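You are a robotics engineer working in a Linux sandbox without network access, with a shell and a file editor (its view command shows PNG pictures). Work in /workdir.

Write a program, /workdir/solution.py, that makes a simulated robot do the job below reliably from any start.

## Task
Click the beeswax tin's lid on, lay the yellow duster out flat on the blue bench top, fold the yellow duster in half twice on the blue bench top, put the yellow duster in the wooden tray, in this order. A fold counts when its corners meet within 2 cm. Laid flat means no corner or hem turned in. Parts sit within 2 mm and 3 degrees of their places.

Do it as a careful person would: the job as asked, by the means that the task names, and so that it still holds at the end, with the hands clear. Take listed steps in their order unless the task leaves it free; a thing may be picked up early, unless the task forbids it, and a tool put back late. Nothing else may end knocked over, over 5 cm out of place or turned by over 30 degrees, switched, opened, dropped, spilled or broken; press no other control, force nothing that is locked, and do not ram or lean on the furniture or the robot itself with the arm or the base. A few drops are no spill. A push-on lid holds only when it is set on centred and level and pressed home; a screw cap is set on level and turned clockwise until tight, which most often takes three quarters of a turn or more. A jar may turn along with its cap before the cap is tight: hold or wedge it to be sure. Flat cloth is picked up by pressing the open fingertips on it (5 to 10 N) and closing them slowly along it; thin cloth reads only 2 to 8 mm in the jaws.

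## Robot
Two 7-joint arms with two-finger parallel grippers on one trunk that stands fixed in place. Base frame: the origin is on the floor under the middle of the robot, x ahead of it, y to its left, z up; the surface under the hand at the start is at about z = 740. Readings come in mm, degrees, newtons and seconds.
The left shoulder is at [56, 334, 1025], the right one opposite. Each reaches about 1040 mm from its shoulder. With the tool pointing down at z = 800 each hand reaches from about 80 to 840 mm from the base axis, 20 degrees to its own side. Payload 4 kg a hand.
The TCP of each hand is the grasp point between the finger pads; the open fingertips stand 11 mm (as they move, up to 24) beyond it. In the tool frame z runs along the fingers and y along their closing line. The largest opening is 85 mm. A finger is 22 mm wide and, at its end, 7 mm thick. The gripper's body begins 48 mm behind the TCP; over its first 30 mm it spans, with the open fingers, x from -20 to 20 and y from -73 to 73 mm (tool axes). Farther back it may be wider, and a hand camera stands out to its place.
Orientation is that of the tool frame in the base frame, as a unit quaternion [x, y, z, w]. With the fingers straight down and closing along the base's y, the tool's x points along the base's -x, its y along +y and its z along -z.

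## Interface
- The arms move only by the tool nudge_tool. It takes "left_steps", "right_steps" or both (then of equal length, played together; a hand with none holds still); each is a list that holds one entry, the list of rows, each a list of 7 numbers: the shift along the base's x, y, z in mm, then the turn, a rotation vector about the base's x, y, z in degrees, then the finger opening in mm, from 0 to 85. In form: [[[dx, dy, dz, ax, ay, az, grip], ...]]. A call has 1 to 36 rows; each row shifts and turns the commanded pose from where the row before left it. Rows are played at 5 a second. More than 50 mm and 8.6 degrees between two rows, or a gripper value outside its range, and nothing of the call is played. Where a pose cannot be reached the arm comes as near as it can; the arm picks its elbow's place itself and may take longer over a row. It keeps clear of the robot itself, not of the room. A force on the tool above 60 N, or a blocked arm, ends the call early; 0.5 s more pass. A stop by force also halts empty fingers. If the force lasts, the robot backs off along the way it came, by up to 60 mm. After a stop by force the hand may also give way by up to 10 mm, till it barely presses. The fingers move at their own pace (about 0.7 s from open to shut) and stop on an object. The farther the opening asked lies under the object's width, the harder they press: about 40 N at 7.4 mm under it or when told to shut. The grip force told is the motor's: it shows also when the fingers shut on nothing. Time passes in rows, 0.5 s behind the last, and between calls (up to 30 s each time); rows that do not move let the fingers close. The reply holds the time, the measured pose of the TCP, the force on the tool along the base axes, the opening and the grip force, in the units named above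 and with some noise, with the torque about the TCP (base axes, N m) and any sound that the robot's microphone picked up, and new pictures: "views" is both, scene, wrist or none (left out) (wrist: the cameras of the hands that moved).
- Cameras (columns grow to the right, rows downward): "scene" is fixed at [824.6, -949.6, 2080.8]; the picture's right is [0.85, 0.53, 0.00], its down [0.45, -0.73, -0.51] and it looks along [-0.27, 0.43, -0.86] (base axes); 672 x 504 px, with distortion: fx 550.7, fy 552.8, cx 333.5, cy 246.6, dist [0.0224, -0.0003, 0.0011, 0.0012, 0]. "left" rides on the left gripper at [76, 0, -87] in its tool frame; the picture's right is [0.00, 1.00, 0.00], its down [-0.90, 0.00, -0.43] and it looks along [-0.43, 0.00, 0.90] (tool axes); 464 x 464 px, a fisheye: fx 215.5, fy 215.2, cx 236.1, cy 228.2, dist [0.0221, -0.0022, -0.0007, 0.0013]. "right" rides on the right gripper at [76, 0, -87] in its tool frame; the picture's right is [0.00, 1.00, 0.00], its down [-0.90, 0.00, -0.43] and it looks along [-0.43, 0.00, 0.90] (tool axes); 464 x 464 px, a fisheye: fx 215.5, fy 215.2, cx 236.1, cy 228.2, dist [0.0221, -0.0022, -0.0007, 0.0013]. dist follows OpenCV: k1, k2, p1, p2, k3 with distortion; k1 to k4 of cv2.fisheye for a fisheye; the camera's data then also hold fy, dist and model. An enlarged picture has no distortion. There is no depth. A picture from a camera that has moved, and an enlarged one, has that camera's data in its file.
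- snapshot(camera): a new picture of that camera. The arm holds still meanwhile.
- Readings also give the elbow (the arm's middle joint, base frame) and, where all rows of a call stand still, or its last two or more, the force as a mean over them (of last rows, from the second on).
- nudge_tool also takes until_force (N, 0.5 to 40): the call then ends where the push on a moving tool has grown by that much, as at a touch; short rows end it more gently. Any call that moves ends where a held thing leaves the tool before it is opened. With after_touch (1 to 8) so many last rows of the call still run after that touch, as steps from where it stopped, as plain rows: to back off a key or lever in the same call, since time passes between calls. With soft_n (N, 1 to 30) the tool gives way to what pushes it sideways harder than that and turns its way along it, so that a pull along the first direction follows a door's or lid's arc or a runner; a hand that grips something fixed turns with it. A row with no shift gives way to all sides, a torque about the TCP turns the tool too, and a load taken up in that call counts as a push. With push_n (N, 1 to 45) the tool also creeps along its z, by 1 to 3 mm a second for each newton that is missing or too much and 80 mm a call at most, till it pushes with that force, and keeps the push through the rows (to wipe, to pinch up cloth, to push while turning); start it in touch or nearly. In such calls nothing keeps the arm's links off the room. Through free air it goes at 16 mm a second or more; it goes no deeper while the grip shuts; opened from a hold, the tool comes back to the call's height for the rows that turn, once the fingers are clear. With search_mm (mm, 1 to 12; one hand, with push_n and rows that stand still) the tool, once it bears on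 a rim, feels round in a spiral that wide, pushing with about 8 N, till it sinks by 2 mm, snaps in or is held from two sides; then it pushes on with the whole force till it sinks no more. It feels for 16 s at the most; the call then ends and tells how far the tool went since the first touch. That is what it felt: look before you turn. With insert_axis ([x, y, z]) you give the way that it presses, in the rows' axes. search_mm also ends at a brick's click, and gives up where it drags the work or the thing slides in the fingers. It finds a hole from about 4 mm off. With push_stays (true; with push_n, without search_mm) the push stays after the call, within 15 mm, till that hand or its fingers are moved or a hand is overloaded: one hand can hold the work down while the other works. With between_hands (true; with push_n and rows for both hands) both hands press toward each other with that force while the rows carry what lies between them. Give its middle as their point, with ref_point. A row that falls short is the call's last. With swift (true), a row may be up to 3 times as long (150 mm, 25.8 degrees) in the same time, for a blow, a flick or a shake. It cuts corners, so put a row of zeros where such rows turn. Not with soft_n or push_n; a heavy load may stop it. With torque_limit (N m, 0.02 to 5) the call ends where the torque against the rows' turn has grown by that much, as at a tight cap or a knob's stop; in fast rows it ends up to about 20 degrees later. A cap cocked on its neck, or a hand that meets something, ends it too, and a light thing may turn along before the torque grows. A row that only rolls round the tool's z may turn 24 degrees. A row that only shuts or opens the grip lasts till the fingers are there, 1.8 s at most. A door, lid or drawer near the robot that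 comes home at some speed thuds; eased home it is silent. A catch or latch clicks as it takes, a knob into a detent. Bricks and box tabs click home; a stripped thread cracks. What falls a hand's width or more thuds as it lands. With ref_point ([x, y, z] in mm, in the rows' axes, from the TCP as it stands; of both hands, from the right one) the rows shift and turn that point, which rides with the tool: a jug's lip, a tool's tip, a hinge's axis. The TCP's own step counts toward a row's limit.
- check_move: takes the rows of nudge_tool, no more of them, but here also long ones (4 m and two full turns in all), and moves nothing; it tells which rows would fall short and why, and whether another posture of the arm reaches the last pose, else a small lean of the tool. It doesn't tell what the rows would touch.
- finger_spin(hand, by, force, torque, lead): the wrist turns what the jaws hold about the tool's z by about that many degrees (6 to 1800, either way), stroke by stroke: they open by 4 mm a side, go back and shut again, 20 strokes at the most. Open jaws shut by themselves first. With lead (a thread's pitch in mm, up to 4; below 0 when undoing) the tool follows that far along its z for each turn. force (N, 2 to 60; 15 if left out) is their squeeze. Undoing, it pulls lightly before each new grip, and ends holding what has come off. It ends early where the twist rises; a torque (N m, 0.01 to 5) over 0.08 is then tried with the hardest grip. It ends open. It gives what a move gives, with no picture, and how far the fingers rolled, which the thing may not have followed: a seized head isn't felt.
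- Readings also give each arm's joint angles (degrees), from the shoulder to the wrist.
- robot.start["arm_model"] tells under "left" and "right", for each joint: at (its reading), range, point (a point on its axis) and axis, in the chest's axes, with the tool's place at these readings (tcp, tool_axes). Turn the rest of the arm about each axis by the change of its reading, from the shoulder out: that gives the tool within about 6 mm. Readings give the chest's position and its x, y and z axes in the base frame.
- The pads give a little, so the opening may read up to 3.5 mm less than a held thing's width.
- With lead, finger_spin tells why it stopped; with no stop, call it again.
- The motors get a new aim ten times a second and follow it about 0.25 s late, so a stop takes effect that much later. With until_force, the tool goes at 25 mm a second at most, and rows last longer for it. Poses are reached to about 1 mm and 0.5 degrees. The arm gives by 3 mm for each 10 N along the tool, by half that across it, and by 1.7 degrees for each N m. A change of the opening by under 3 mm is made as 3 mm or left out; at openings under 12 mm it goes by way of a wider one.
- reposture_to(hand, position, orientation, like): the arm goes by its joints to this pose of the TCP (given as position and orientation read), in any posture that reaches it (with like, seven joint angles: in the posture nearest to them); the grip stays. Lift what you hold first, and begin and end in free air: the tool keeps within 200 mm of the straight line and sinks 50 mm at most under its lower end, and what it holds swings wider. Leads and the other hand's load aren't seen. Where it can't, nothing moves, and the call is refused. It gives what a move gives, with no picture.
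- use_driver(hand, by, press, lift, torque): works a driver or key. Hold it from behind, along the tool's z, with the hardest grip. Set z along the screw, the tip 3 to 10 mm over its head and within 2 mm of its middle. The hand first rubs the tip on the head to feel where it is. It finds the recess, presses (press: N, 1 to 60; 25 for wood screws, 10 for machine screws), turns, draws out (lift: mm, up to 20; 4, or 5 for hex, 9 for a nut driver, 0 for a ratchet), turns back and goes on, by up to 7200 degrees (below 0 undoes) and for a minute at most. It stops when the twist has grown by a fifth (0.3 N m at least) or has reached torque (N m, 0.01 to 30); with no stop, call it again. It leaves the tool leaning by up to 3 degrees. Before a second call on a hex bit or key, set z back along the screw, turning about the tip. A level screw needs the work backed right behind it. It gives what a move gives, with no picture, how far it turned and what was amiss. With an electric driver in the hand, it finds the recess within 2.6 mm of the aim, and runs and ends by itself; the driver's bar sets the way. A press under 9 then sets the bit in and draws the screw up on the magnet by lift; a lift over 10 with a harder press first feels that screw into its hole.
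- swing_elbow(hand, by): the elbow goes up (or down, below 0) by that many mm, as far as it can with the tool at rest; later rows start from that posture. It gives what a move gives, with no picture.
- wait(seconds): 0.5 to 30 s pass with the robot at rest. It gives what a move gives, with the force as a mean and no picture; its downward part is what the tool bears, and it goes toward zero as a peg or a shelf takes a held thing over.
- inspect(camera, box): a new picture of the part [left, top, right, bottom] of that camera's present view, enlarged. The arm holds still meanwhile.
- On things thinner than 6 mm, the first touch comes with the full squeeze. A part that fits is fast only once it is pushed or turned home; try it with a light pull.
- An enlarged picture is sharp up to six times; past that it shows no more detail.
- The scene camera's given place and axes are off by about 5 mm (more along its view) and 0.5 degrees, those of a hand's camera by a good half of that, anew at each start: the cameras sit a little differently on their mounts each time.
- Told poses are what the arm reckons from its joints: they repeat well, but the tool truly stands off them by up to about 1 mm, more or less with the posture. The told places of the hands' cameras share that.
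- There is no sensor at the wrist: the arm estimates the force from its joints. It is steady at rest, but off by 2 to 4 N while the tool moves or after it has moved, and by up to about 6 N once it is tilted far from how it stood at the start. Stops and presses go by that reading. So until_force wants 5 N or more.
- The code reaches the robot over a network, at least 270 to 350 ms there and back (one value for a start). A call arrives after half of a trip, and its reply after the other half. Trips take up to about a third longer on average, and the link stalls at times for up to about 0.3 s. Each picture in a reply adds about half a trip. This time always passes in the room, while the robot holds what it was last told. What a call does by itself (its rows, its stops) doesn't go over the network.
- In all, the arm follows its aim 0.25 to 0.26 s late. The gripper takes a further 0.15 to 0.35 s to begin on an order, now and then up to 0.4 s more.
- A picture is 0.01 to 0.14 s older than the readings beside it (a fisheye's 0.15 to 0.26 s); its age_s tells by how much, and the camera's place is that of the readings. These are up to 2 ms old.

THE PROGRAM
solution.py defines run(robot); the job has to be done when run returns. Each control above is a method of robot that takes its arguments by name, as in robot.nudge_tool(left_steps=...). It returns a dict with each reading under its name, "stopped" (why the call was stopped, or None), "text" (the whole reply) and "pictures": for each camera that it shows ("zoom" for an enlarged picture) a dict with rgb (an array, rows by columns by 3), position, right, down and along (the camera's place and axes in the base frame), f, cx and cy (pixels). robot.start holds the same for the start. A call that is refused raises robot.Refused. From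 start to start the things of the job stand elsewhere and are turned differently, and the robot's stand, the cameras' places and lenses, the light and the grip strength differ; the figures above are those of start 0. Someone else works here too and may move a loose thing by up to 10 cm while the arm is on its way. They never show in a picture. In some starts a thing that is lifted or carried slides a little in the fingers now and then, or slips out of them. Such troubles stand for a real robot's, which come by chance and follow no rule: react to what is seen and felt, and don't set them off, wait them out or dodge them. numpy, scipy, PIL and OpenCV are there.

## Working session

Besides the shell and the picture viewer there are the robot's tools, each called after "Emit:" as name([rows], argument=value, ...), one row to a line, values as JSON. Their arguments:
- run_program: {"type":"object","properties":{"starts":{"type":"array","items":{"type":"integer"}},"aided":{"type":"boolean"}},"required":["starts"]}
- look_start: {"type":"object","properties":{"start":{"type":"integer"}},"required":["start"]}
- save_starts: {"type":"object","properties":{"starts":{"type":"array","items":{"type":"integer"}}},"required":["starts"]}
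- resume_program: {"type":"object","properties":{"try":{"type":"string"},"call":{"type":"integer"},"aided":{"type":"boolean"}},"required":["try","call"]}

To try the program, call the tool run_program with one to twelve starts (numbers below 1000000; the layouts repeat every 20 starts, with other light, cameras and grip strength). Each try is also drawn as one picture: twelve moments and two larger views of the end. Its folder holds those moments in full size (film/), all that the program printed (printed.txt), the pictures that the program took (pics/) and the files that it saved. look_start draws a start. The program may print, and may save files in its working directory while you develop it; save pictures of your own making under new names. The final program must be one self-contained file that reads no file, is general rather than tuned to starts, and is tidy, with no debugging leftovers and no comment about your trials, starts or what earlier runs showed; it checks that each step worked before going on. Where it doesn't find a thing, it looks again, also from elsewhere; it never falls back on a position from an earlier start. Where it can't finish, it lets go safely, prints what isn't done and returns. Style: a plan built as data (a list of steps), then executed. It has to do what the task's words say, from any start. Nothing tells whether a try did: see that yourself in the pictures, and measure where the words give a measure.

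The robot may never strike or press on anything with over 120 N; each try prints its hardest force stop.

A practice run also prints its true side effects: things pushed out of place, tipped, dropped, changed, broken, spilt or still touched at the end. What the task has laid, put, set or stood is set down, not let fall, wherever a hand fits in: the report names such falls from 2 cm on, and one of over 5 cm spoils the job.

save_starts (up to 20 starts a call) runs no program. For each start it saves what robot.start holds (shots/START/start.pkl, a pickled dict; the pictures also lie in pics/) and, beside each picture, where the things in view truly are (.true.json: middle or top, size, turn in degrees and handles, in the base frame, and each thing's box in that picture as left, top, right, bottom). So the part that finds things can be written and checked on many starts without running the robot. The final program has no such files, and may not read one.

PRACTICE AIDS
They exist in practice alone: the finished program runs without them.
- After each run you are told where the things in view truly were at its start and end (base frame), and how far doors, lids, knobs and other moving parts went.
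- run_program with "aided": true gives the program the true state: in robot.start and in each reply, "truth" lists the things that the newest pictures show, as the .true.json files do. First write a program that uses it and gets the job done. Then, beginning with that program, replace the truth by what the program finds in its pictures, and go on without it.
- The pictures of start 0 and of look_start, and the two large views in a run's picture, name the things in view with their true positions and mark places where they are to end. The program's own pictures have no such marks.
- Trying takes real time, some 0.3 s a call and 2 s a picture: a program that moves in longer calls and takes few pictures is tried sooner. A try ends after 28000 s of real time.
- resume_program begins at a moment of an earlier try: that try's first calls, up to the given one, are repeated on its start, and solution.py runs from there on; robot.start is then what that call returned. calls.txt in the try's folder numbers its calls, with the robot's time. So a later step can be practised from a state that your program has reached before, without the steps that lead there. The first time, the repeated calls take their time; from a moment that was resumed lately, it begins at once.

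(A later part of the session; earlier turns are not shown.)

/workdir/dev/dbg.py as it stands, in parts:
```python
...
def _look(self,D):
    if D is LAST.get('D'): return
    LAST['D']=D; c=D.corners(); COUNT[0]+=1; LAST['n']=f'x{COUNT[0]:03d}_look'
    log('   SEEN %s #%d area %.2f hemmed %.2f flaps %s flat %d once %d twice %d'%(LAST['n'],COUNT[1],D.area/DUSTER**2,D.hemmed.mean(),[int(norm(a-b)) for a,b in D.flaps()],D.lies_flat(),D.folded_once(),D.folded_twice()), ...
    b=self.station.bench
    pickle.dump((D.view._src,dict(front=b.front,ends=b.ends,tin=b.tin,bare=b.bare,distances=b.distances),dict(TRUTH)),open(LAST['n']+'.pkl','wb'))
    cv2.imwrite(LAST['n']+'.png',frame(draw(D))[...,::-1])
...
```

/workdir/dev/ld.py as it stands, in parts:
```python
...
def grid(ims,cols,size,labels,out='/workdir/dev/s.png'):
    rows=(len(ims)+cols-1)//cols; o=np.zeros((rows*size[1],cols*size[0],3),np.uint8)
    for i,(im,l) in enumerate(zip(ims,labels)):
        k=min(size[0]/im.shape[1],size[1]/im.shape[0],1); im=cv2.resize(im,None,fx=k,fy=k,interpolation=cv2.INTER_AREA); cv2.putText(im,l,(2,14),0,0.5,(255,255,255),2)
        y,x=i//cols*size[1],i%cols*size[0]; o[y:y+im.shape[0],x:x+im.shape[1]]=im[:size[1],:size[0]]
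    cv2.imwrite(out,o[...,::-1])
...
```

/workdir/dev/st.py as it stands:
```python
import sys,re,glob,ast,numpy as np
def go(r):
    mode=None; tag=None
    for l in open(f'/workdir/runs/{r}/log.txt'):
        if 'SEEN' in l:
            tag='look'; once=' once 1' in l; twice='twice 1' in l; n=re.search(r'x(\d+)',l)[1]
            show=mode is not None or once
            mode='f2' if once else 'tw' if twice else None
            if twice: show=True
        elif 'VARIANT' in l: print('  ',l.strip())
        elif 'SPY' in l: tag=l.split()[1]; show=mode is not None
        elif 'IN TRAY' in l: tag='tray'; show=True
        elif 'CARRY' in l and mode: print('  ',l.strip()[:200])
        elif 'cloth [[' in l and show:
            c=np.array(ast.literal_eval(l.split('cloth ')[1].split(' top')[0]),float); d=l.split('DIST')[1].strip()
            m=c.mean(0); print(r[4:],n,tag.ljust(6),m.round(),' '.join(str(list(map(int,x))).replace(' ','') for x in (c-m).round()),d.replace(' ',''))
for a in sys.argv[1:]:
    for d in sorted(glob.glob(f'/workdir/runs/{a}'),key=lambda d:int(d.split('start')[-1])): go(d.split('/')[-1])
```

View /workdir/dev/s.png

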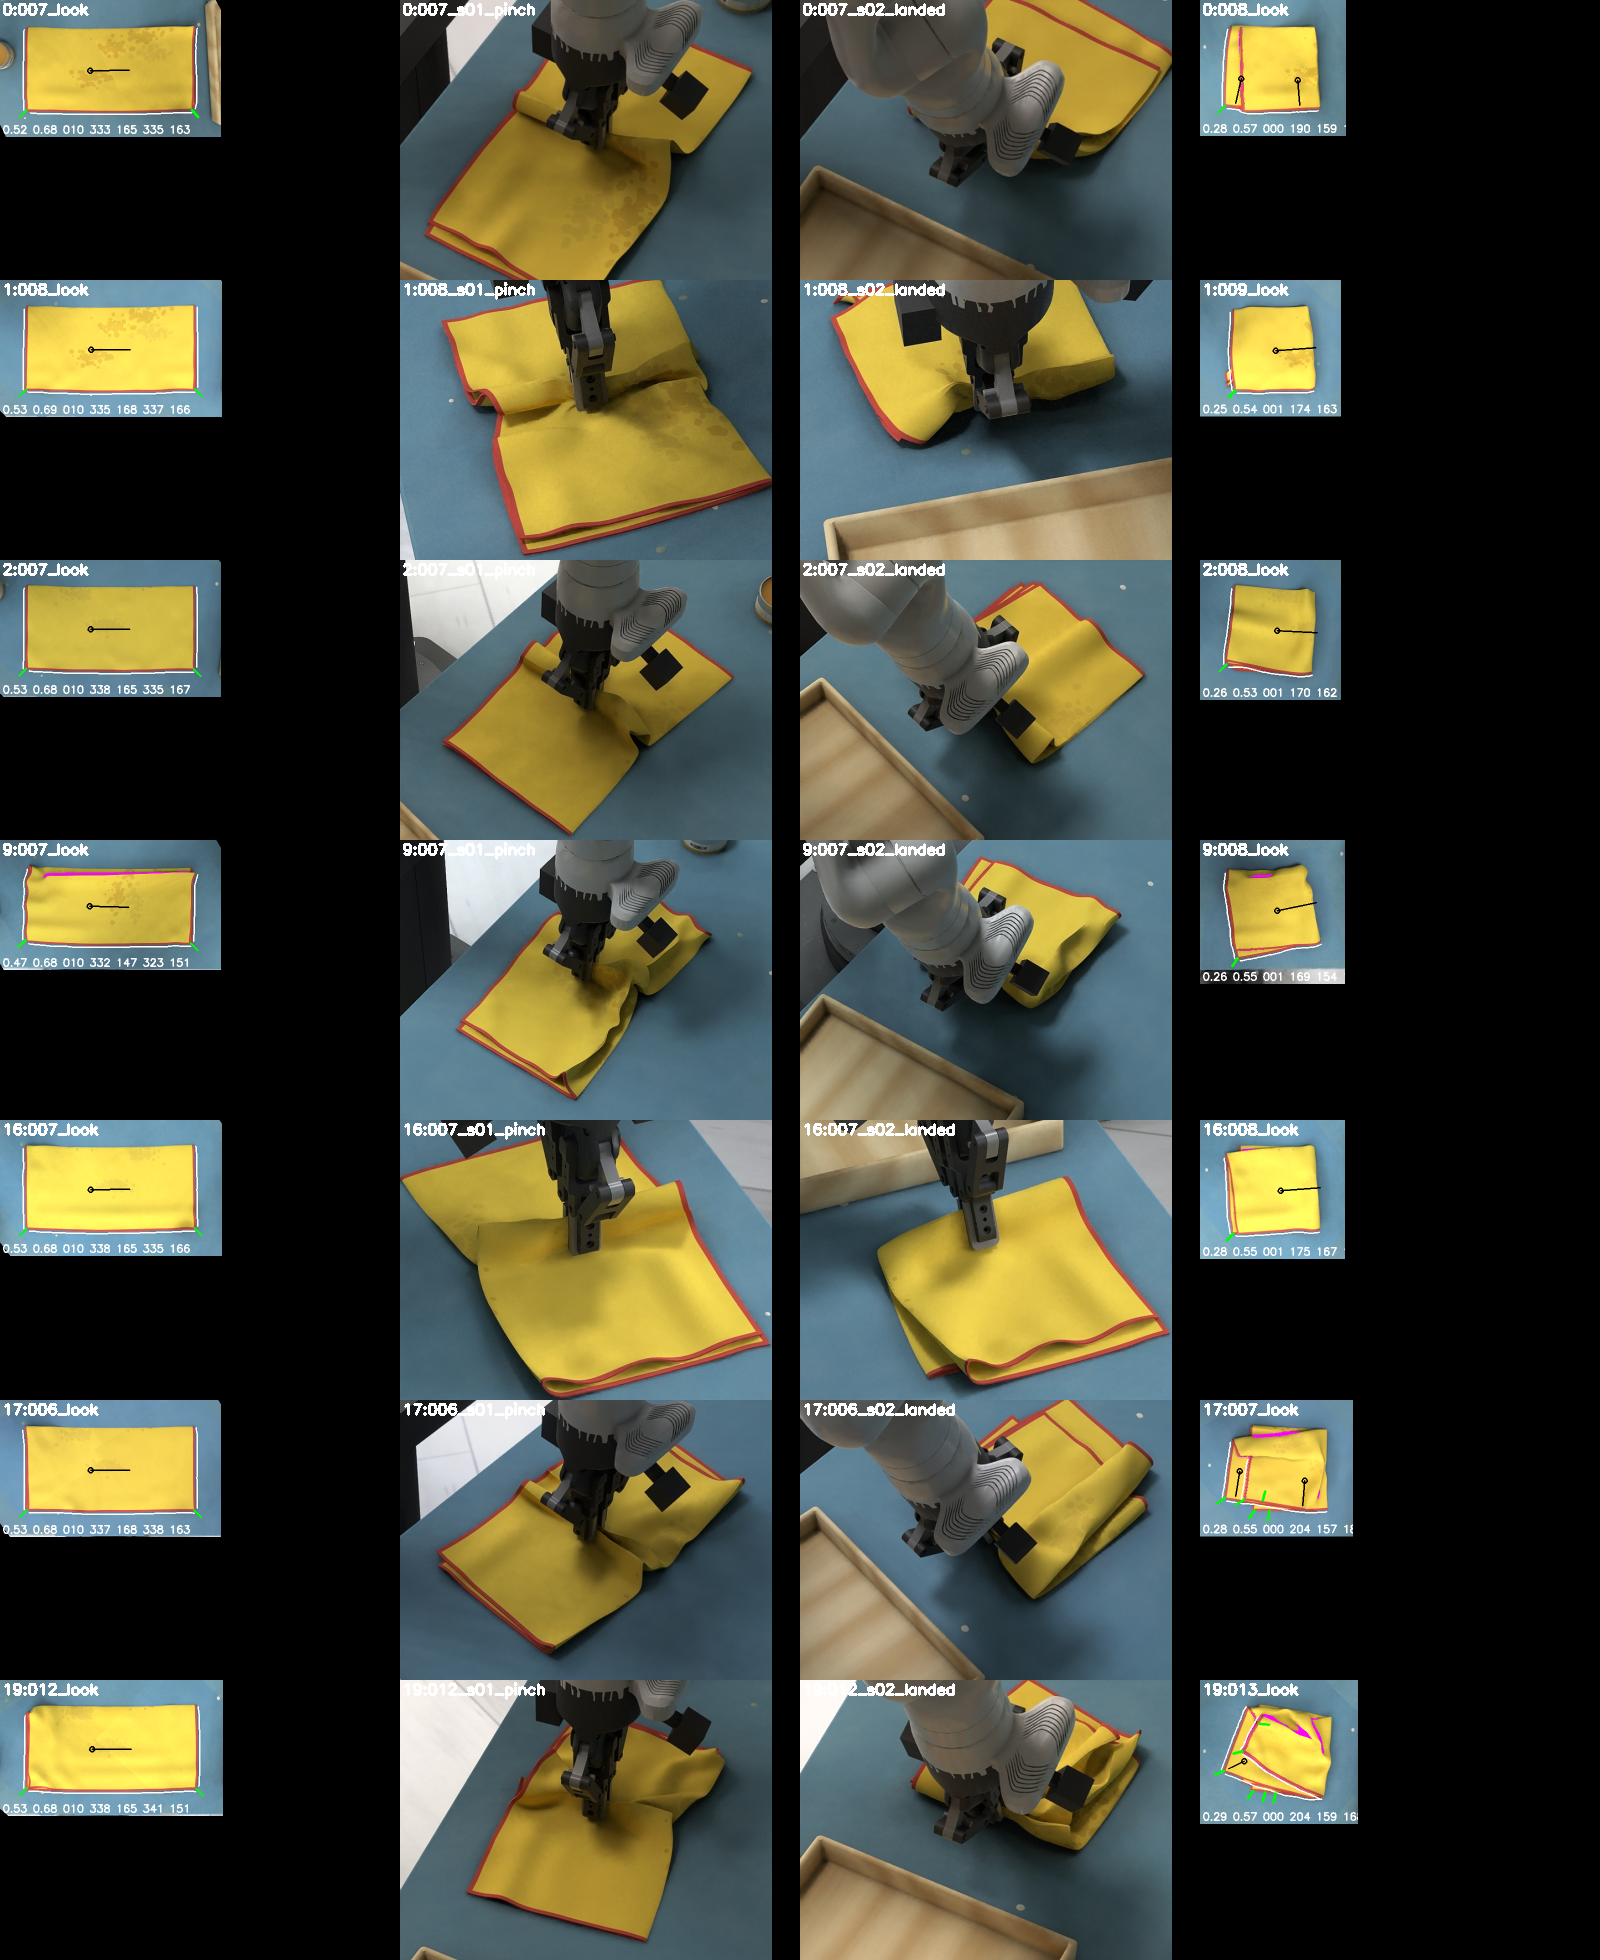

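```bash
cd /workdir/dev; python3 st.py '042_start*' | grep -v CARRY | cut -c1-130; python3 - <<'E'
import glob,cv2,numpy as np
from ld import grid
ims=[];labs=[]
for s,n in ((1,9),(2,8),(9,8),(16,8)):
    for f in [f'/workdir/runs/043_start{s}/x{n:03d}_look.png']+sorted(glob.glob(f'/workdir/runs/043_start{s}/x{n:03d}_s*.jpg'))+[f'/workdir/runs/043_start{s}/x{n+1:03d}_look.png']:
        ims.append(cv2.imread(f)[...,::-1].copy()); labs.append(f'{s}:'+f.split('/')[-1][1:-4])
ims=[im[:300,:300] if im.shape[0]==560 and im.shape[1]==560 else im for im in ims]
grid(ims,4,(400,300),labs)
E
```

```text
start0 023 look   [ 458. -158.  744.] [0,-171,-2] [2,165,-3] [-2,169,-2] [0,-164,6] [336,5,333,11,340,329]
   VARIANT two
start0 023 pinch  [ 468. -160.  742.] [6,-142,0] [-8,133,-2] [-6,135,0] [6,-126,2] [275,3,261,16,277,259]
start0 023 way4   [300. -60. 781.] [-8,-15,-17] [10,9,2] [14,10,7] [-16,-3,8] [36,6,33,29,41,30]
start0 023 way9   [374. -51. 744.] [-18,-14,-2] [6,6,0] [10,8,-2] [4,0,5] [31,5,12,27,36,8]
start0 023 end    [372. -52. 744.] [-18,-14,-2] [5,6,0] [10,8,-2] [3,0,4] [31,5,12,26,35,9]
start0 024 look   [372. -52. 744.] [-18,-14,-2] [5,6,0] [10,8,-2] [3,0,4] [31,5,12,26,35,9]
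start0 024 tray   [372. -52. 744.] [-18,-14,-2] [5,6,0] [10,8,-2] [3,0,4] [31,5,12,26,35,9]
start0 024 pinch  [371. -46. 744.] [-18,-12,-2] [5,6,0] [9,8,-2] [3,-2,4] [30,5,13,24,34,10]
start0 024 part   [ 432. -291.  777.] [-10,-4,-8] [4,-5,-3] [4,-6,-5] [2,14,16] [14,2,29,32,13,27]
start0 024 way4   [ 449. -312.  748.] [-9,9,-7] [1,-4,-4] [6,-8,-6] [3,4,17] [17,7,26,27,23,23]
start0 024 way6   [ 460. -386.  753.] [-10,9,3] [1,1,-3] [4,2,-4] [6,-12,4] [15,3,16,26,17,16]
start0 024 end    [ 460. -386.  753.] [-10,10,2] [1,1,-3] [4,2,-4] [6,-12,4] [15,3,16,27,17,16]
start0 024 tray   [ 460. -386.  753.] [-10,10,2] [1,1,-3] [4,2,-4] [6,-12,4] [15,3,16,27,17,16]
start1 019 look   [438.  29. 742.] [-1,169,4] [-1,167,-2] [4,-168,-2] [-1,-168,0] [5,335,5,337,337,335]
   VARIANT slant
start1 019 pinch  [441.  28. 742.] [-1,137,4] [-1,135,-2] [4,-137,-2] [-1,-136,0] [5,272,5,273,274,271]
start1 019 way4   [408.   0. 777.] [18,3,1] [0,0,-3] [-6,0,-1] [-12,-3,3] [19,5,8,30,23,13]
start1 019 way9   [372.  -6. 744.] [4,5,-3] [0,-1,-1] [-2,0,1] [-2,-3,2] [8,2,3,12,9,4]
start1 019 end    [371.  -6. 744.] [5,4,-3] [-1,-2,-1] [-1,0,1] [-2,-2,2] [9,2,2,11,9,3]
start1 020 look   [371.  -6. 744.] [5,4,-3] [-1,-2,-1] [-1,0,1] [-2,-2,2] [9,2,2,11,9,3]
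start1 020 tray   [371.  -6. 744.] [5,4,-3] [-1,-2,-1] [-1,0,1] [-2,-2,2] [9,2,2,11,9,3]
start1 020 pinch  [372.   1. 744.] [5,4,-3] [-1,-1,-1] [-1,0,1] [-3,-2,2] [8,2,3,11,8,4]
start1 020 part   [ 565. -167.  790.] [-5,-10,-8] [-1,2,-2] [5,3,4] [2,6,4] [14,9,4,21,20,8]
start1 020 way4   [ 567. -191.  747.] [-3,-7,-5] [-2,3,0] [3,1,4] [1,3,2] [11,7,3,13,13,4]
start1 020 way6   [ 563. -254.  749.] [-3,1,-3] [-1,0,0] [3,-3,1] [0,2,2] [4,5,6,6,8,3]
start1 020 end    [ 563. -254.  749.] [-3,2,-3] [-1,0,0] [3,-4,1] [0,2,2] [4,6,6,6,9,2]
start1 020 tray   [ 563. -254.  749.] [-3,2,-3] [-1,0,0] [3,-4,1] [0,2,2] [4,6,6,6,9,2]
start4 004 look   [374. -34. 744.] [10,-172,0] [-2,162,6] [-6,174,-4] [-2,-164,-4] [334,16,338,15,345,327]
   VARIANT two
start4 004 pinch  [376. -37. 744.] [9,-133,0] [-2,116,7] [-4,141,-3] [-2,-124,-3] [249,27,265,15,274,240]
start4 004 way4   [321.  26. 788.] [-19,-2,-2] [12,0,11] [4,7,-4] [2,-6,-4] [34,18,13,21,25,19]
start4 004 way9   [380.  32. 743.] [-8,-4,6] [17,2,-2] [-2,3,-2] [-7,-2,-2] [27,19,7,8,12,24]
start4 004 end    [382.  33. 743.] [-7,-3,5] [16,2,-2] [-3,3,-2] [-7,-1,-2] [25,19,6,7,10,23]
start4 005 look   [382.  33. 743.] [-7,-3,5] [16,2,-2] [-3,3,-2] [-7,-1,-2] [25,19,6,7,10,23]
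start4 006 look   [614.  -1. 742.] [56,40,2] [-53,-67,0] [-60,-13,0] [56,40,0] [153,54,128,2,128,153]
start10 012 look   [429. -32. 743.] [-2,-167,2] [0,-168,-2] [2,169,-2] [-1,167,3] [5,337,6,334,336,335]
   VARIANT slant
start10 012 pinch  [434. -30. 743.] [-6,-138,2] [-2,-144,-2] [6,142,-2] [2,140,3] [8,285,6,279,280,284]
start10 012 way4   [ 337. -106.  764.] [23,-16,11] [-2,0,-11] [0,-4,-10] [-20,20,10] [37,5,38,56,33,35]
start10 012 way9   [ 351. -110.  746.] [17,-20,-5] [-11,4,4] [-11,-6,-1] [4,22,1] [39,12,33,45,32,24]
start10 012 end    [ 351. -110.  746.] [17,-20,-5] [-11,4,4] [-11,-6,-1] [4,22,1] [39,12,33,45,32,24]
start10 013 look   [ 351. -110.  746.] [17,-20,-5] [-11,4,4] [-11,-6,-1] [4,22,1] [39,12,33,45,32,24]
start13 006 look   [478. -18. 742.] [0,-166,0] [5,170,2] [-5,166,-2] [1,-172,-2] [336,11,338,6,332,342]
   VARIANT slant
start13 006 pinch  [473. -14. 742.] [-7,-126,0] [12,132,2] [1,126,-2] [-7,-132,-2] [258,13,259,7,252,265]
start13 006 way4   [ 501. -132.  780.] [19,-5,9] [-17,-1,4] [-14,-6,1] [13,11,-13] [37,7,35,28,34,37]
start13 006 way9   [ 483. -148.  742.] [12,-5,-2] [1,-5,4] [3,-10,-2] [-15,19,-2] [13,8,34,36,10,29]
start13 006 end    [ 483. -148.  742.] [12,-6,-2] [1,-4,4] [2,-10,-2] [-15,20,-2] [13,8,34,37,11,29]
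start13 007 look   [ 483. -148.  742.] [12,-6,-2] [1,-4,4] [2,-10,-2] [-15,20,-2] [13,8,34,37,11,29]
start13 008 look   [660.  -0. 742.] [-76,32,-1] [101,-94,2] [37,20,-1] [-61,42,-1] [218,131,101,18,114,212]
start13 014 look   [480. -19. 742.] [-1,-170,1] [0,-165,-1] [2,169,-1] [-1,167,0] [5,334,4,337,339,332]
   VARIANT two
start13 014 pinch  [482. -20. 743.] [-2,-134,-1] [-2,-129,-2] [4,136,-2] [-1,128,4] [5,265,11,262,270,257]
start13 014 way4   [512.  28. 786.] [-16,3,2] [0,-6,-4] [4,3,-2] [12,0,5] [19,10,11,27,19,15]
start13 014 way9   [482.  25. 742.] [-2,2,2] [-6,-5,0] [0,2,0] [9,2,-2] [8,9,9,11,3,17]
start13 014 end    [482.  25. 742.] [-2,2,2] [-6,-5,0] [0,1,0] [10,2,-2] [8,9,10,12,3,18]
start13 015 look   [482.  25. 742.] [-2,2,2] [-6,-5,0] [0,1,0] [10,2,-2] [8,9,10,12,3,18]
start13 015 tray   [482.  25. 742.] [-2,2,2] [-6,-5,0] [0,1,0] [10,2,-2] [8,9,10,12,3,18]
start13 015 pinch  [477.  22. 742.] [-3,2,2] [-6,-6,0] [0,2,0] [9,2,-2] [8,9,9,12,4,17]
start13 015 part   [ 643. -284.  780.] [6,20,14] [-4,-2,-4] [1,-6,-6] [-4,-10,-6] [30,7,6,37,33,8]
start13 015 way4   [ 659. -320.  746.] [14,4,16] [-6,2,-4] [-2,-2,-6] [-6,-4,-6] [28,5,5,30,27,6]
start13 015 way6   [ 664. -382.  747.] [13,-12,-1] [-6,4,2] [-2,4,0] [-5,2,-1] [25,4,4,23,22,4]
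start13 015 end    [ 664. -382.  747.] [14,-12,-1] [-6,4,2] [-2,4,0] [-5,2,-1] [26,4,4,24,23,4]
start13 015 tray   [ 664. -382.  747.] [14,-12,-1] [-6,4,2] [-2,4,0] [-5,2,-1] [26,4,4,24,23,4]
start14 012 look   [428. -60. 742.] [-2,-169,3] [0,-168,-1] [1,169,-1] [0,168,0] [5,337,2,337,338,336]
   VARIANT one
start14 012 pinch  [431. -57. 742.] [-5,-136,2] [-4,-135,-1] [6,137,-1] [4,135,0] [3,272,3,271,273,270]
start14 012 way4   [ 456. -129.  778.] [20,-3,2] [-6,0,-1] [-8,2,-3] [-8,0,1] [26,3,4,28,29,3]
start14 012 way9   [ 430. -141.  743.] [7,-8,-2] [-1,4,-1] [-3,3,1] [-3,1,3] [14,3,3,14,15,5]
start14 012 end    [ 430. -141.  744.] [7,-8,-2] [-1,4,0] [-3,3,0] [-2,1,2] [15,2,3,14,15,4]
start14 013 look   [ 430. -141.  744.] [7,-8,-2] [-1,4,0] [-3,3,0] [-2,1,2] [15,2,3,14,15,4]
start14 014 look   [682. -83. 742.] [-131,135,0] [25,-37,0] [51,-42,0] [55,-56,2] [232,26,15,267,254,36]
start14 022 look   [429. -61. 744.] [-1,-171,-1] [1,-165,-3] [-2,171,-3] [1,164,7] [7,336,13,335,342,329]
   VARIANT slant
start14 022 pinch  [436. -64. 744.] [-4,-140,-1] [-2,-136,-3] [0,142,-3] [6,134,7] [5,277,14,273,281,269]
start14 022 way4   [ 447. -132.  779.] [13,-10,4] [10,7,-3] [-6,-2,-4] [-17,5,2] [19,18,14,34,22,28]
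start14 022 way9   [ 430. -130.  746.] [6,-8,-5] [-2,4,-3] [-4,-2,-1] [0,4,8] [14,7,11,19,12,11]
start14 022 end    [ 430. -130.  746.] [5,-7,-5] [-2,5,-3] [-3,-1,-1] [1,4,9] [14,6,12,18,11,12]
start14 023 look   [ 430. -130.  746.] [5,-7,-5] [-2,5,-3] [-3,-1,-1] [1,4,9] [14,6,12,18,11,12]
start14 023 tray   [ 430. -130.  746.] [5,-7,-5] [-2,5,-3] [-3,-1,-1] [1,4,9] [14,6,12,18,11,12]
start14 023 pinch  [ 429. -126.  746.] [5,-8,-5] [-2,4,-3] [-4,-1,-1] [2,5,9] [14,6,13,19,12,13]
start14 023 part   [ 442. -230.  783.] [-6,-8,-8] [6,-6,-2] [-4,3,2] [4,12,8] [13,14,14,27,15,21]
start14 023 way4   [ 434. -274.  756.] [-16,-10,-4] [4,-2,-6] [-2,2,0] [14,10,10] [23,10,22,39,18,23]
start14 023 way6   [ 434. -346.  752.] [-16,-4,-6] [4,2,-2] [-2,0,-2] [14,0,10] [20,6,21,34,14,17]
start14 023 end    [ 433. -345.  752.] [-16,-3,-6] [3,2,-3] [-3,0,-2] [15,1,10] [20,6,22,35,14,18]
start14 023 tray   [ 433. -345.  752.] [-16,-3,-6] [3,2,-3] [-3,0,-2] [15,1,10] [20,6,22,35,14,18]
start18 024 look   [ 414. -169.  742.] [2,161,-1] [6,-174,-1] [-13,-159,0] [5,173,1] [335,24,332,13,320,347]
   VARIANT slant
start18 024 pinch  [ 408. -164.  742.] [7,125,-1] [0,-138,-1] [-16,-119,-1] [9,133,2] [263,25,253,9,245,271]
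start18 024 way4   [363. -34. 786.] [5,-16,-12] [-16,-8,-13] [-12,24,24] [22,0,1] [22,49,48,27,56,41]
start18 024 way9   [338. -36. 742.] [-6,-12,1] [-14,-16,1] [16,24,-1] [4,3,-1] [8,49,24,19,42,26]
start18 024 end    [338. -36. 742.] [-6,-12,1] [-13,-16,1] [15,24,-1] [5,3,-1] [8,49,23,19,42,26]
start18 025 look   [338. -36. 742.] [-6,-12,1] [-13,-16,1] [15,24,-1] [5,3,-1] [8,49,23,19,42,26]
start19 005 look   [ 571. -102.  742.] [0,-172,-2] [0,-162,0] [7,170,2] [-7,163,-2] [10,332,16,335,342,325]
   VARIANT slant
start19 005 pinch  [ 577. -105.  742.] [5,-146,-1] [5,-131,1] [6,130,2] [-16,147,-1] [15,261,28,294,276,279]
start19 005 way4   [486.   8. 771.] [-7,2,-15] [-6,10,13] [14,-8,16] [-1,-4,-14] [29,27,34,9,39,30]
start19 005 way9   [467.  22. 742.] [-14,8,-1] [14,14,-1] [15,-24,3] [-14,2,-1] [29,38,39,6,43,30]
start19 005 end    [467.  23. 742.] [-14,8,-1] [13,14,-1] [15,-24,3] [-14,2,-1] [28,38,39,6,43,30]
start19 006 look   [467.  23. 742.] [-14,8,-1] [13,14,-1] [15,-24,3] [-14,2,-1] [28,38,39,6,43,30]
```

View /workdir/dev/s.png

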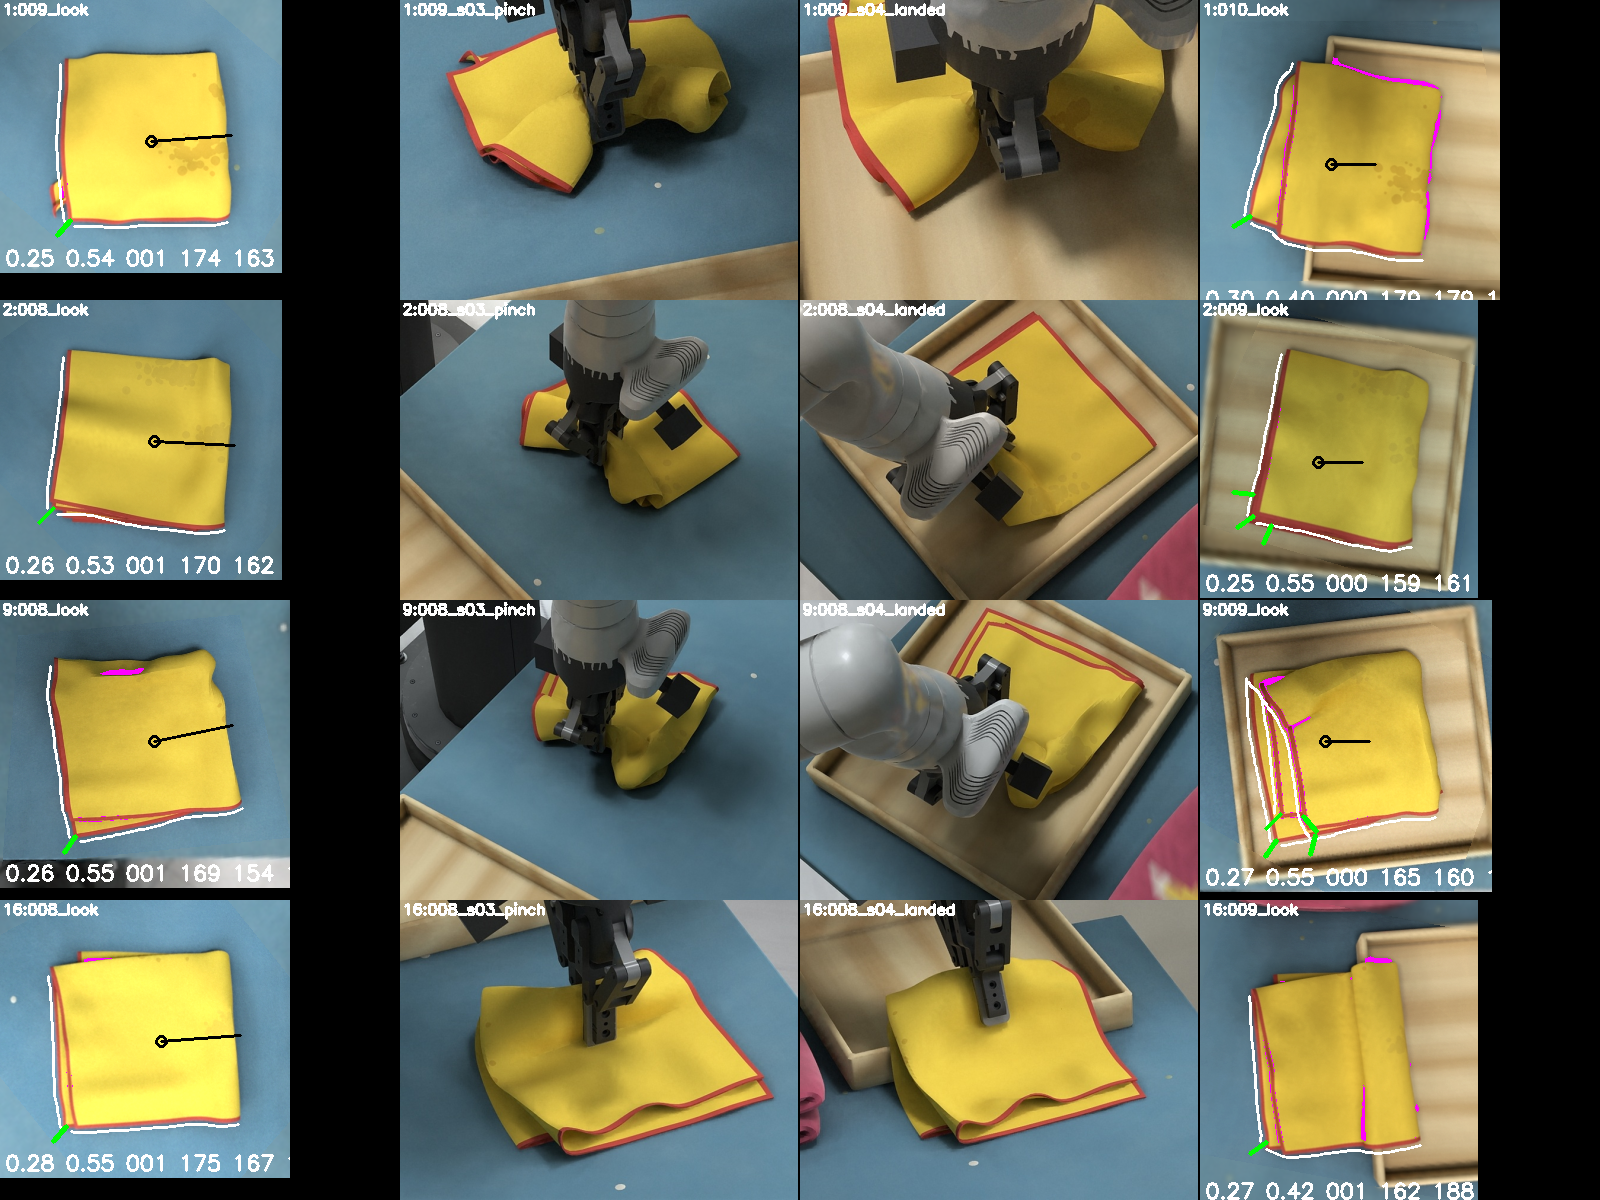

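```bash
cd /workdir/dev; wc -l core.py see.py plan.py job.py; cat core.py
```

```text
  287 core.py
  363 see.py
  245 plan.py
  453 job.py
 1348 total
"""Close the beeswax tin, lay the duster flat, fold it twice and put it in the tray.

Lengths are in mm and angles in degrees, in the robot's base frame.
"""
import contextlib
import functools
import itertools
from collections import namedtuple

import cv2
import numpy as np
from scipy import ndimage
from scipy.spatial.transform import Rotation

HANDS = ("left", "right")
SIDE = {"left": 1, "right": -1}
SHOULDER = {"left": np.array([60.0, 330.0, 1025.0]), "right": np.array([60.0, -330.0, 1025.0])}
UP = np.array([0.0, 0.0, 1.0])
FINGER = 23.0           # from the TCP to the ends of the shut fingers
WRIST = 333.0           # from there back to the wrist
REACH = (275.0, 705.0)  # comfortable distances of the wrist from its shoulder
CAMERA = 76.0           # how far a hand's camera stands out from the fingers' axis
CAMERA_BACK = 110.0     # how far it sits behind the fingertips
HAND_WIDTH = 196.0      # the room that a hand needs there
BENCH = 740.0           # height of the bench top
BENCH_DEPTH = 570.0     # how far back from its front edge it may be used
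LID, TIN, SHUT_TIN = 11.0, 28.0, 30.0    # heights of the lid, the tin, and both together
TRAY, TRAY_RIM, TRAY_FLOOR = 240.0, 30.0, 5.0  # the tray's width and heights
DUSTER = 330.0                           # length of the duster's side
HEM_TINT = np.array([0.82, 0.35, 0.88])  # colour of its hem, as shares of its yellow
LANDING = 14.0          # height of the fingertips when they let go of a fold
PRESS = 7.5             # newtons on the fingertips while they pinch
SHALLOW = 34.0          # a pinch this narrow takes only the top layer
NARROWEST, WIDEST = 112.0, 290.0  # how far apart two hands may hold the duster
WHOLE_HEM = 235.0       # held this far apart, it hangs by a whole hem
POSTURE = [0, 10, 0, 100, 0, 70, 0]  # joint angles that leave every joint room
FOLD_OPENING = [78.0]


class Setback(Exception):
    """An attempt went wrong in a way that a fresh look and another try may mend."""


# ---------------------------------------------------------------- geometry

def norm(v):
    return np.linalg.norm(v, axis=-1)


def unit(v):
    return np.asarray(v, float) / max(norm(v), 1e-9)


def heading(angle):
    return np.array([np.cos(np.radians(angle)), np.sin(np.radians(angle))])


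def azimuth(v):
    return float(np.degrees(np.arctan2(v[1], v[0])))


def wrap(angle):
    return (angle + 180.0) % 360.0 - 180.0


def across(v):
    """The vector turned a quarter turn to the left."""
    return np.array([-v[1], v[0]])


def above(xy, height):
    return np.array([xy[0], xy[1], BENCH + height])


def other(hand):
    return HANDS[1 - HANDS.index(hand)]


class Pose(namedtuple("Pose", "tip yaw lean")):
    """A hand's pose: where its fingertips are, the azimuth of its camera's side,
    and the level vector (in degrees) by which its fingers lean off straight down."""

    def rotation(self):
        tilt = Rotation.from_rotvec([self.lean[1], -self.lean[0], 0.0], degrees=True)
        return tilt * Rotation.from_euler("xz", [180.0, self.yaw], degrees=True)

    def behind(self, by):
        return self.tip - self.rotation().apply([0.0, 0.0, by])

    def tcp(self):
        return self.behind(FINGER)

    def shifted(self, by):
        return Pose(self.tip + by, self.yaw, self.lean)

    def towards(self, other, share):
        return Pose(*(a + (b - a) * share for a, b in zip(self, other)))


def outward(hand, point):
    """Azimuth from the shoulder to a point; the wrist's roll is centred with the camera on this side."""
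    return azimuth(point[:2] - SHOULDER[hand][:2])


def overreach(hand, tip, lean):
    angle = np.radians(norm(lean))
    wrist = tip - WRIST * np.r_[np.sin(angle) * unit(lean), -np.cos(angle)]
    distance = norm(wrist - SHOULDER[hand])
    return max(distance - REACH[1], REACH[0] - distance, 0.0)


def free_pose(hand, tip, yaw, aside=(0.0, 0.0)):
    """The most upright pose that reaches a point with ease, leaning along the arm and by `aside`."""
    way = heading(outward(hand, tip))
    least = (tip[2] - 1030.0) / 4.5
    leans = [way * angle + aside for angle in sorted(np.arange(least if least > 0 else -25.0, 66.0), key=abs)]
    return Pose(tip, yaw, min(leans, key=lambda lean: overreach(hand, tip, lean)))


def level_poses(hand, tip, yaw):
    """Poses that reach a point with both fingertips equally high, the most upright first."""
    leans = [heading(yaw) * angle for angle in sorted(range(-34, 35, 2), key=abs)]
    return [Pose(tip + UP * 0.19 * norm(lean), yaw, lean) for lean in leans if overreach(hand, tip, lean) == 0]


def apart(first, second):
    """Whether two hands have room for each other's cameras, side by side or one over the other."""
    staggered = abs(norm(first.lean) - norm(second.lean)) >= 30
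    return norm(first.behind(CAMERA_BACK) - second.behind(CAMERA_BACK)) >= HAND_WIDTH - 48 * staggered


def side_by_side(choices):
    """The most upright poses, one from each hand's list, that keep the hands apart; or None."""
    fitting = [poses for poses in itertools.product(*choices.values()) if len(poses) == 1 or apart(*poses)]
    return dict(zip(choices, min(fitting, key=lambda poses: sum(pose.lean @ pose.lean for pose in poses)))) if fitting else None


def splay(reach):
    """The lean that keeps a hand clear of the other, when it is so far from the middle between them."""
    return np.degrees(np.arcsin(max(HAND_WIDTH / 2 + 2 - reach, 0.0) / CAMERA_BACK))


def yaw_for(hand, point, closing, then=0.0):
    """The yaw that closes the jaws along a direction and leaves room to turn on by `then`."""
    centre = outward(hand, point) - then / 2
    return centre + (azimuth(closing) - centre) % 180.0 - 90.0


def parked(hand):
    tip = np.array([400.0, 480.0 * SIDE[hand], 1030.0])
    return Pose(tip, outward(hand, tip), np.zeros(2))


def look_pose(hand, place, height, turns=(0, 50, -50, 90, -90)):
    """A pose from which the hand's camera sees a place from above, clear of the fingers."""
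    way = heading(outward(hand, place))
    poses = []
    for lean, turn in itertools.product(range(0, 46, 3), turns):
        pose = Pose(above(place - way * height * np.tan(np.radians(lean)), height), azimuth(way) + turn, way * lean)
        pose = pose.shifted(np.r_[-CAMERA * heading(pose.yaw), 0.0])
        poses.append((overreach(hand, pose.tip, pose.lean) + 0.01 * lean + 0.0001 * abs(turn), pose))
    return min(poses, key=lambda entry: entry[0])[1]


# ---------------------------------------------------------------- moving

class Arms:
    """The robot's two arms, moved through lists of poses."""

    def __init__(self, robot):
        self.robot = robot
        self.state = dict(robot.start)
        self.opening = {hand: 85.0 for hand in HANDS}
        self.sounds = ""

    def call(self, control, **arguments):
        reply = getattr(self.robot, control)(**arguments)
        self.state.update(reply)
        self.sounds += "".join(line for line in reply["text"].splitlines() if "heard" in line)
        return reply

    def gap(self, hand):
        return self.state[hand + "_finger_gap"]

    def squeeze(self, hand):
        return self.state[hand + "_grip_force"]

    def pose(self, hand):
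        rotation = Rotation.from_quat(self.state[hand + "_orientation"])
        along = rotation.apply(UP)
        tip = np.array(self.state[hand + "_position"]) + FINGER * along
        lean = unit(along[:2]) * np.degrees(np.arccos(np.clip(-along[2], -1, 1)))
        yaw = azimuth((rotation * Pose(tip, 0.0, lean).rotation().inv()).apply([1.0, 0.0, 0.0]))
        centre = outward(hand, tip)
        return Pose(tip, centre + wrap(yaw - centre), lean)

    def rows(self, paths, speed, turn, tilting=8.0):
        """Rows that lead each hand through its poses, the hands keeping in step."""
        now = {hand: self.pose(hand) for hand in paths}
        rows = {hand: [] for hand in paths}
        legs = [dict(zip(paths, poses)) for poses in zip(*paths.values())]
        for leg, pace in zip(legs, np.broadcast_to(speed, len(legs))):
            count = 1
            for hand, goal in leg.items():
                tilt = norm(goal.lean - now[hand].lean)
                swing = np.hypot(goal.yaw - now[hand].yaw, tilt)
                count = max(count, 5 * norm(goal.tip - now[hand].tip) / pace, swing / turn, tilt / tilting)
            shares = np.linspace(0, 1, int(np.ceil(count)) + 1)
            for hand, goal in leg.items():
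                poses = [now[hand].towards(goal, share) for share in shares]
                for a, b in zip(poses, poses[1:]):
                    spin = (b.rotation() * a.rotation().inv()).as_rotvec(degrees=True)
                    rows[hand].append([*(b.tcp() - a.tcp()), *spin, self.opening[hand]])
                now[hand] = goal
        return rows

    @staticmethod
    def steps(rows, part=slice(None)):
        return {hand + "_steps": [np.round(own[part], 3).tolist()] for hand, own in rows.items()}

    def play(self, rows, **options):
        every = np.concatenate(list(rows.values()))
        if norm(every[:, :3]).max() > 49.5 or norm(every[:, 3:6]).max() > 8.5:
            options["swift"] = True
        for first in range(0, len(every) // len(rows), 36):
            reply = self.call("nudge_tool", **self.steps(rows, slice(first, first + 36)), **options)
            if reply["stopped"]:
                break
        return reply

    def miss(self, goals):
        return max(norm(self.pose(hand).tip - goal.tip) for hand, goal in goals.items())

    def move(self, paths, speed=200.0, turn=8.0):
        """Move through free air; a move that is cut short is a setback."""
        goals = {hand: path[-1] for hand, path in paths.items()}
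        reply = self.play(self.rows(paths, speed, turn))
        if not reply["stopped"] and self.miss(goals) > 8:
            reply = self.play(self.rows({hand: [goal] for hand, goal in goals.items()}, 100.0, turn))
        if reply["stopped"] or self.miss(goals) > 25:
            raise Setback(reply["stopped"] or "an arm fell short of its goal")

    def lower(self, poses, force=8.0):
        """Go slowly to poses, ending early at a touch."""
        self.play(self.rows({hand: [pose] for hand, pose in poses.items()}, 25.0, 8.0), until_force=force)

    def lift(self, hands, by=80.0):
        """Raise the hands; two of them also draw apart."""
        now = {hand: self.pose(hand) for hand in hands}
        middle = np.mean([pose.tip[:2] for pose in now.values()], axis=0)
        self.move({hand: [pose.shifted(UP * min(by, 40)),
                          free_pose(hand, pose.tip + np.r_[30 * unit(pose.tip[:2] - middle), by], pose.yaw, pose.lean)]
                   for hand, pose in now.items()})

    def height(self, hand):
        return self.pose(hand).tip[2] - BENCH

    def can_move(self, paths):
        reply = self.call("check_move", **self.steps(self.rows(paths, 2000.0, 60.0, 60.0)))
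        return "short" not in reply["text"]

    def stay(self, hands, count=1, opening=None, **options):
        """Rows that stand still, to press or to work the fingers."""
        if opening is not None:
            self.opening.update(dict.fromkeys(hands, opening))
        return self.play({hand: [[0.0] * 6 + [self.opening[hand]]] * count for hand in hands}, **options)


# ---------------------------------------------------------------- seeing

def project(picture, points):
    """Pixel coordinates of points in the base frame."""
    axes = np.array([picture["right"], picture["down"], picture["along"]])
    local = (points - np.asarray(picture["position"])) @ axes.T
    k = picture.get("dist")
    if picture.get("model") == "fisheye":
        radius = norm(local[..., :2]) + 1e-9
        angle = np.arctan2(radius, local[..., 2])
        scale = angle * np.polyval([k[3], k[2], k[1], k[0], 1.0], angle ** 2) / radius
    else:
        scale = 1.0 / np.maximum(local[..., 2], 1e-3)
        if picture.get("model") == "radial":
            scale = scale * np.polyval([k[1], k[0], 1.0], (norm(local[..., :2]) * scale) ** 2)
    focal = [picture["f"], picture.get("fy", picture["f"])]
    return local[..., :2] * scale[..., None] * focal + [picture["cx"], picture["cy"]]
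```

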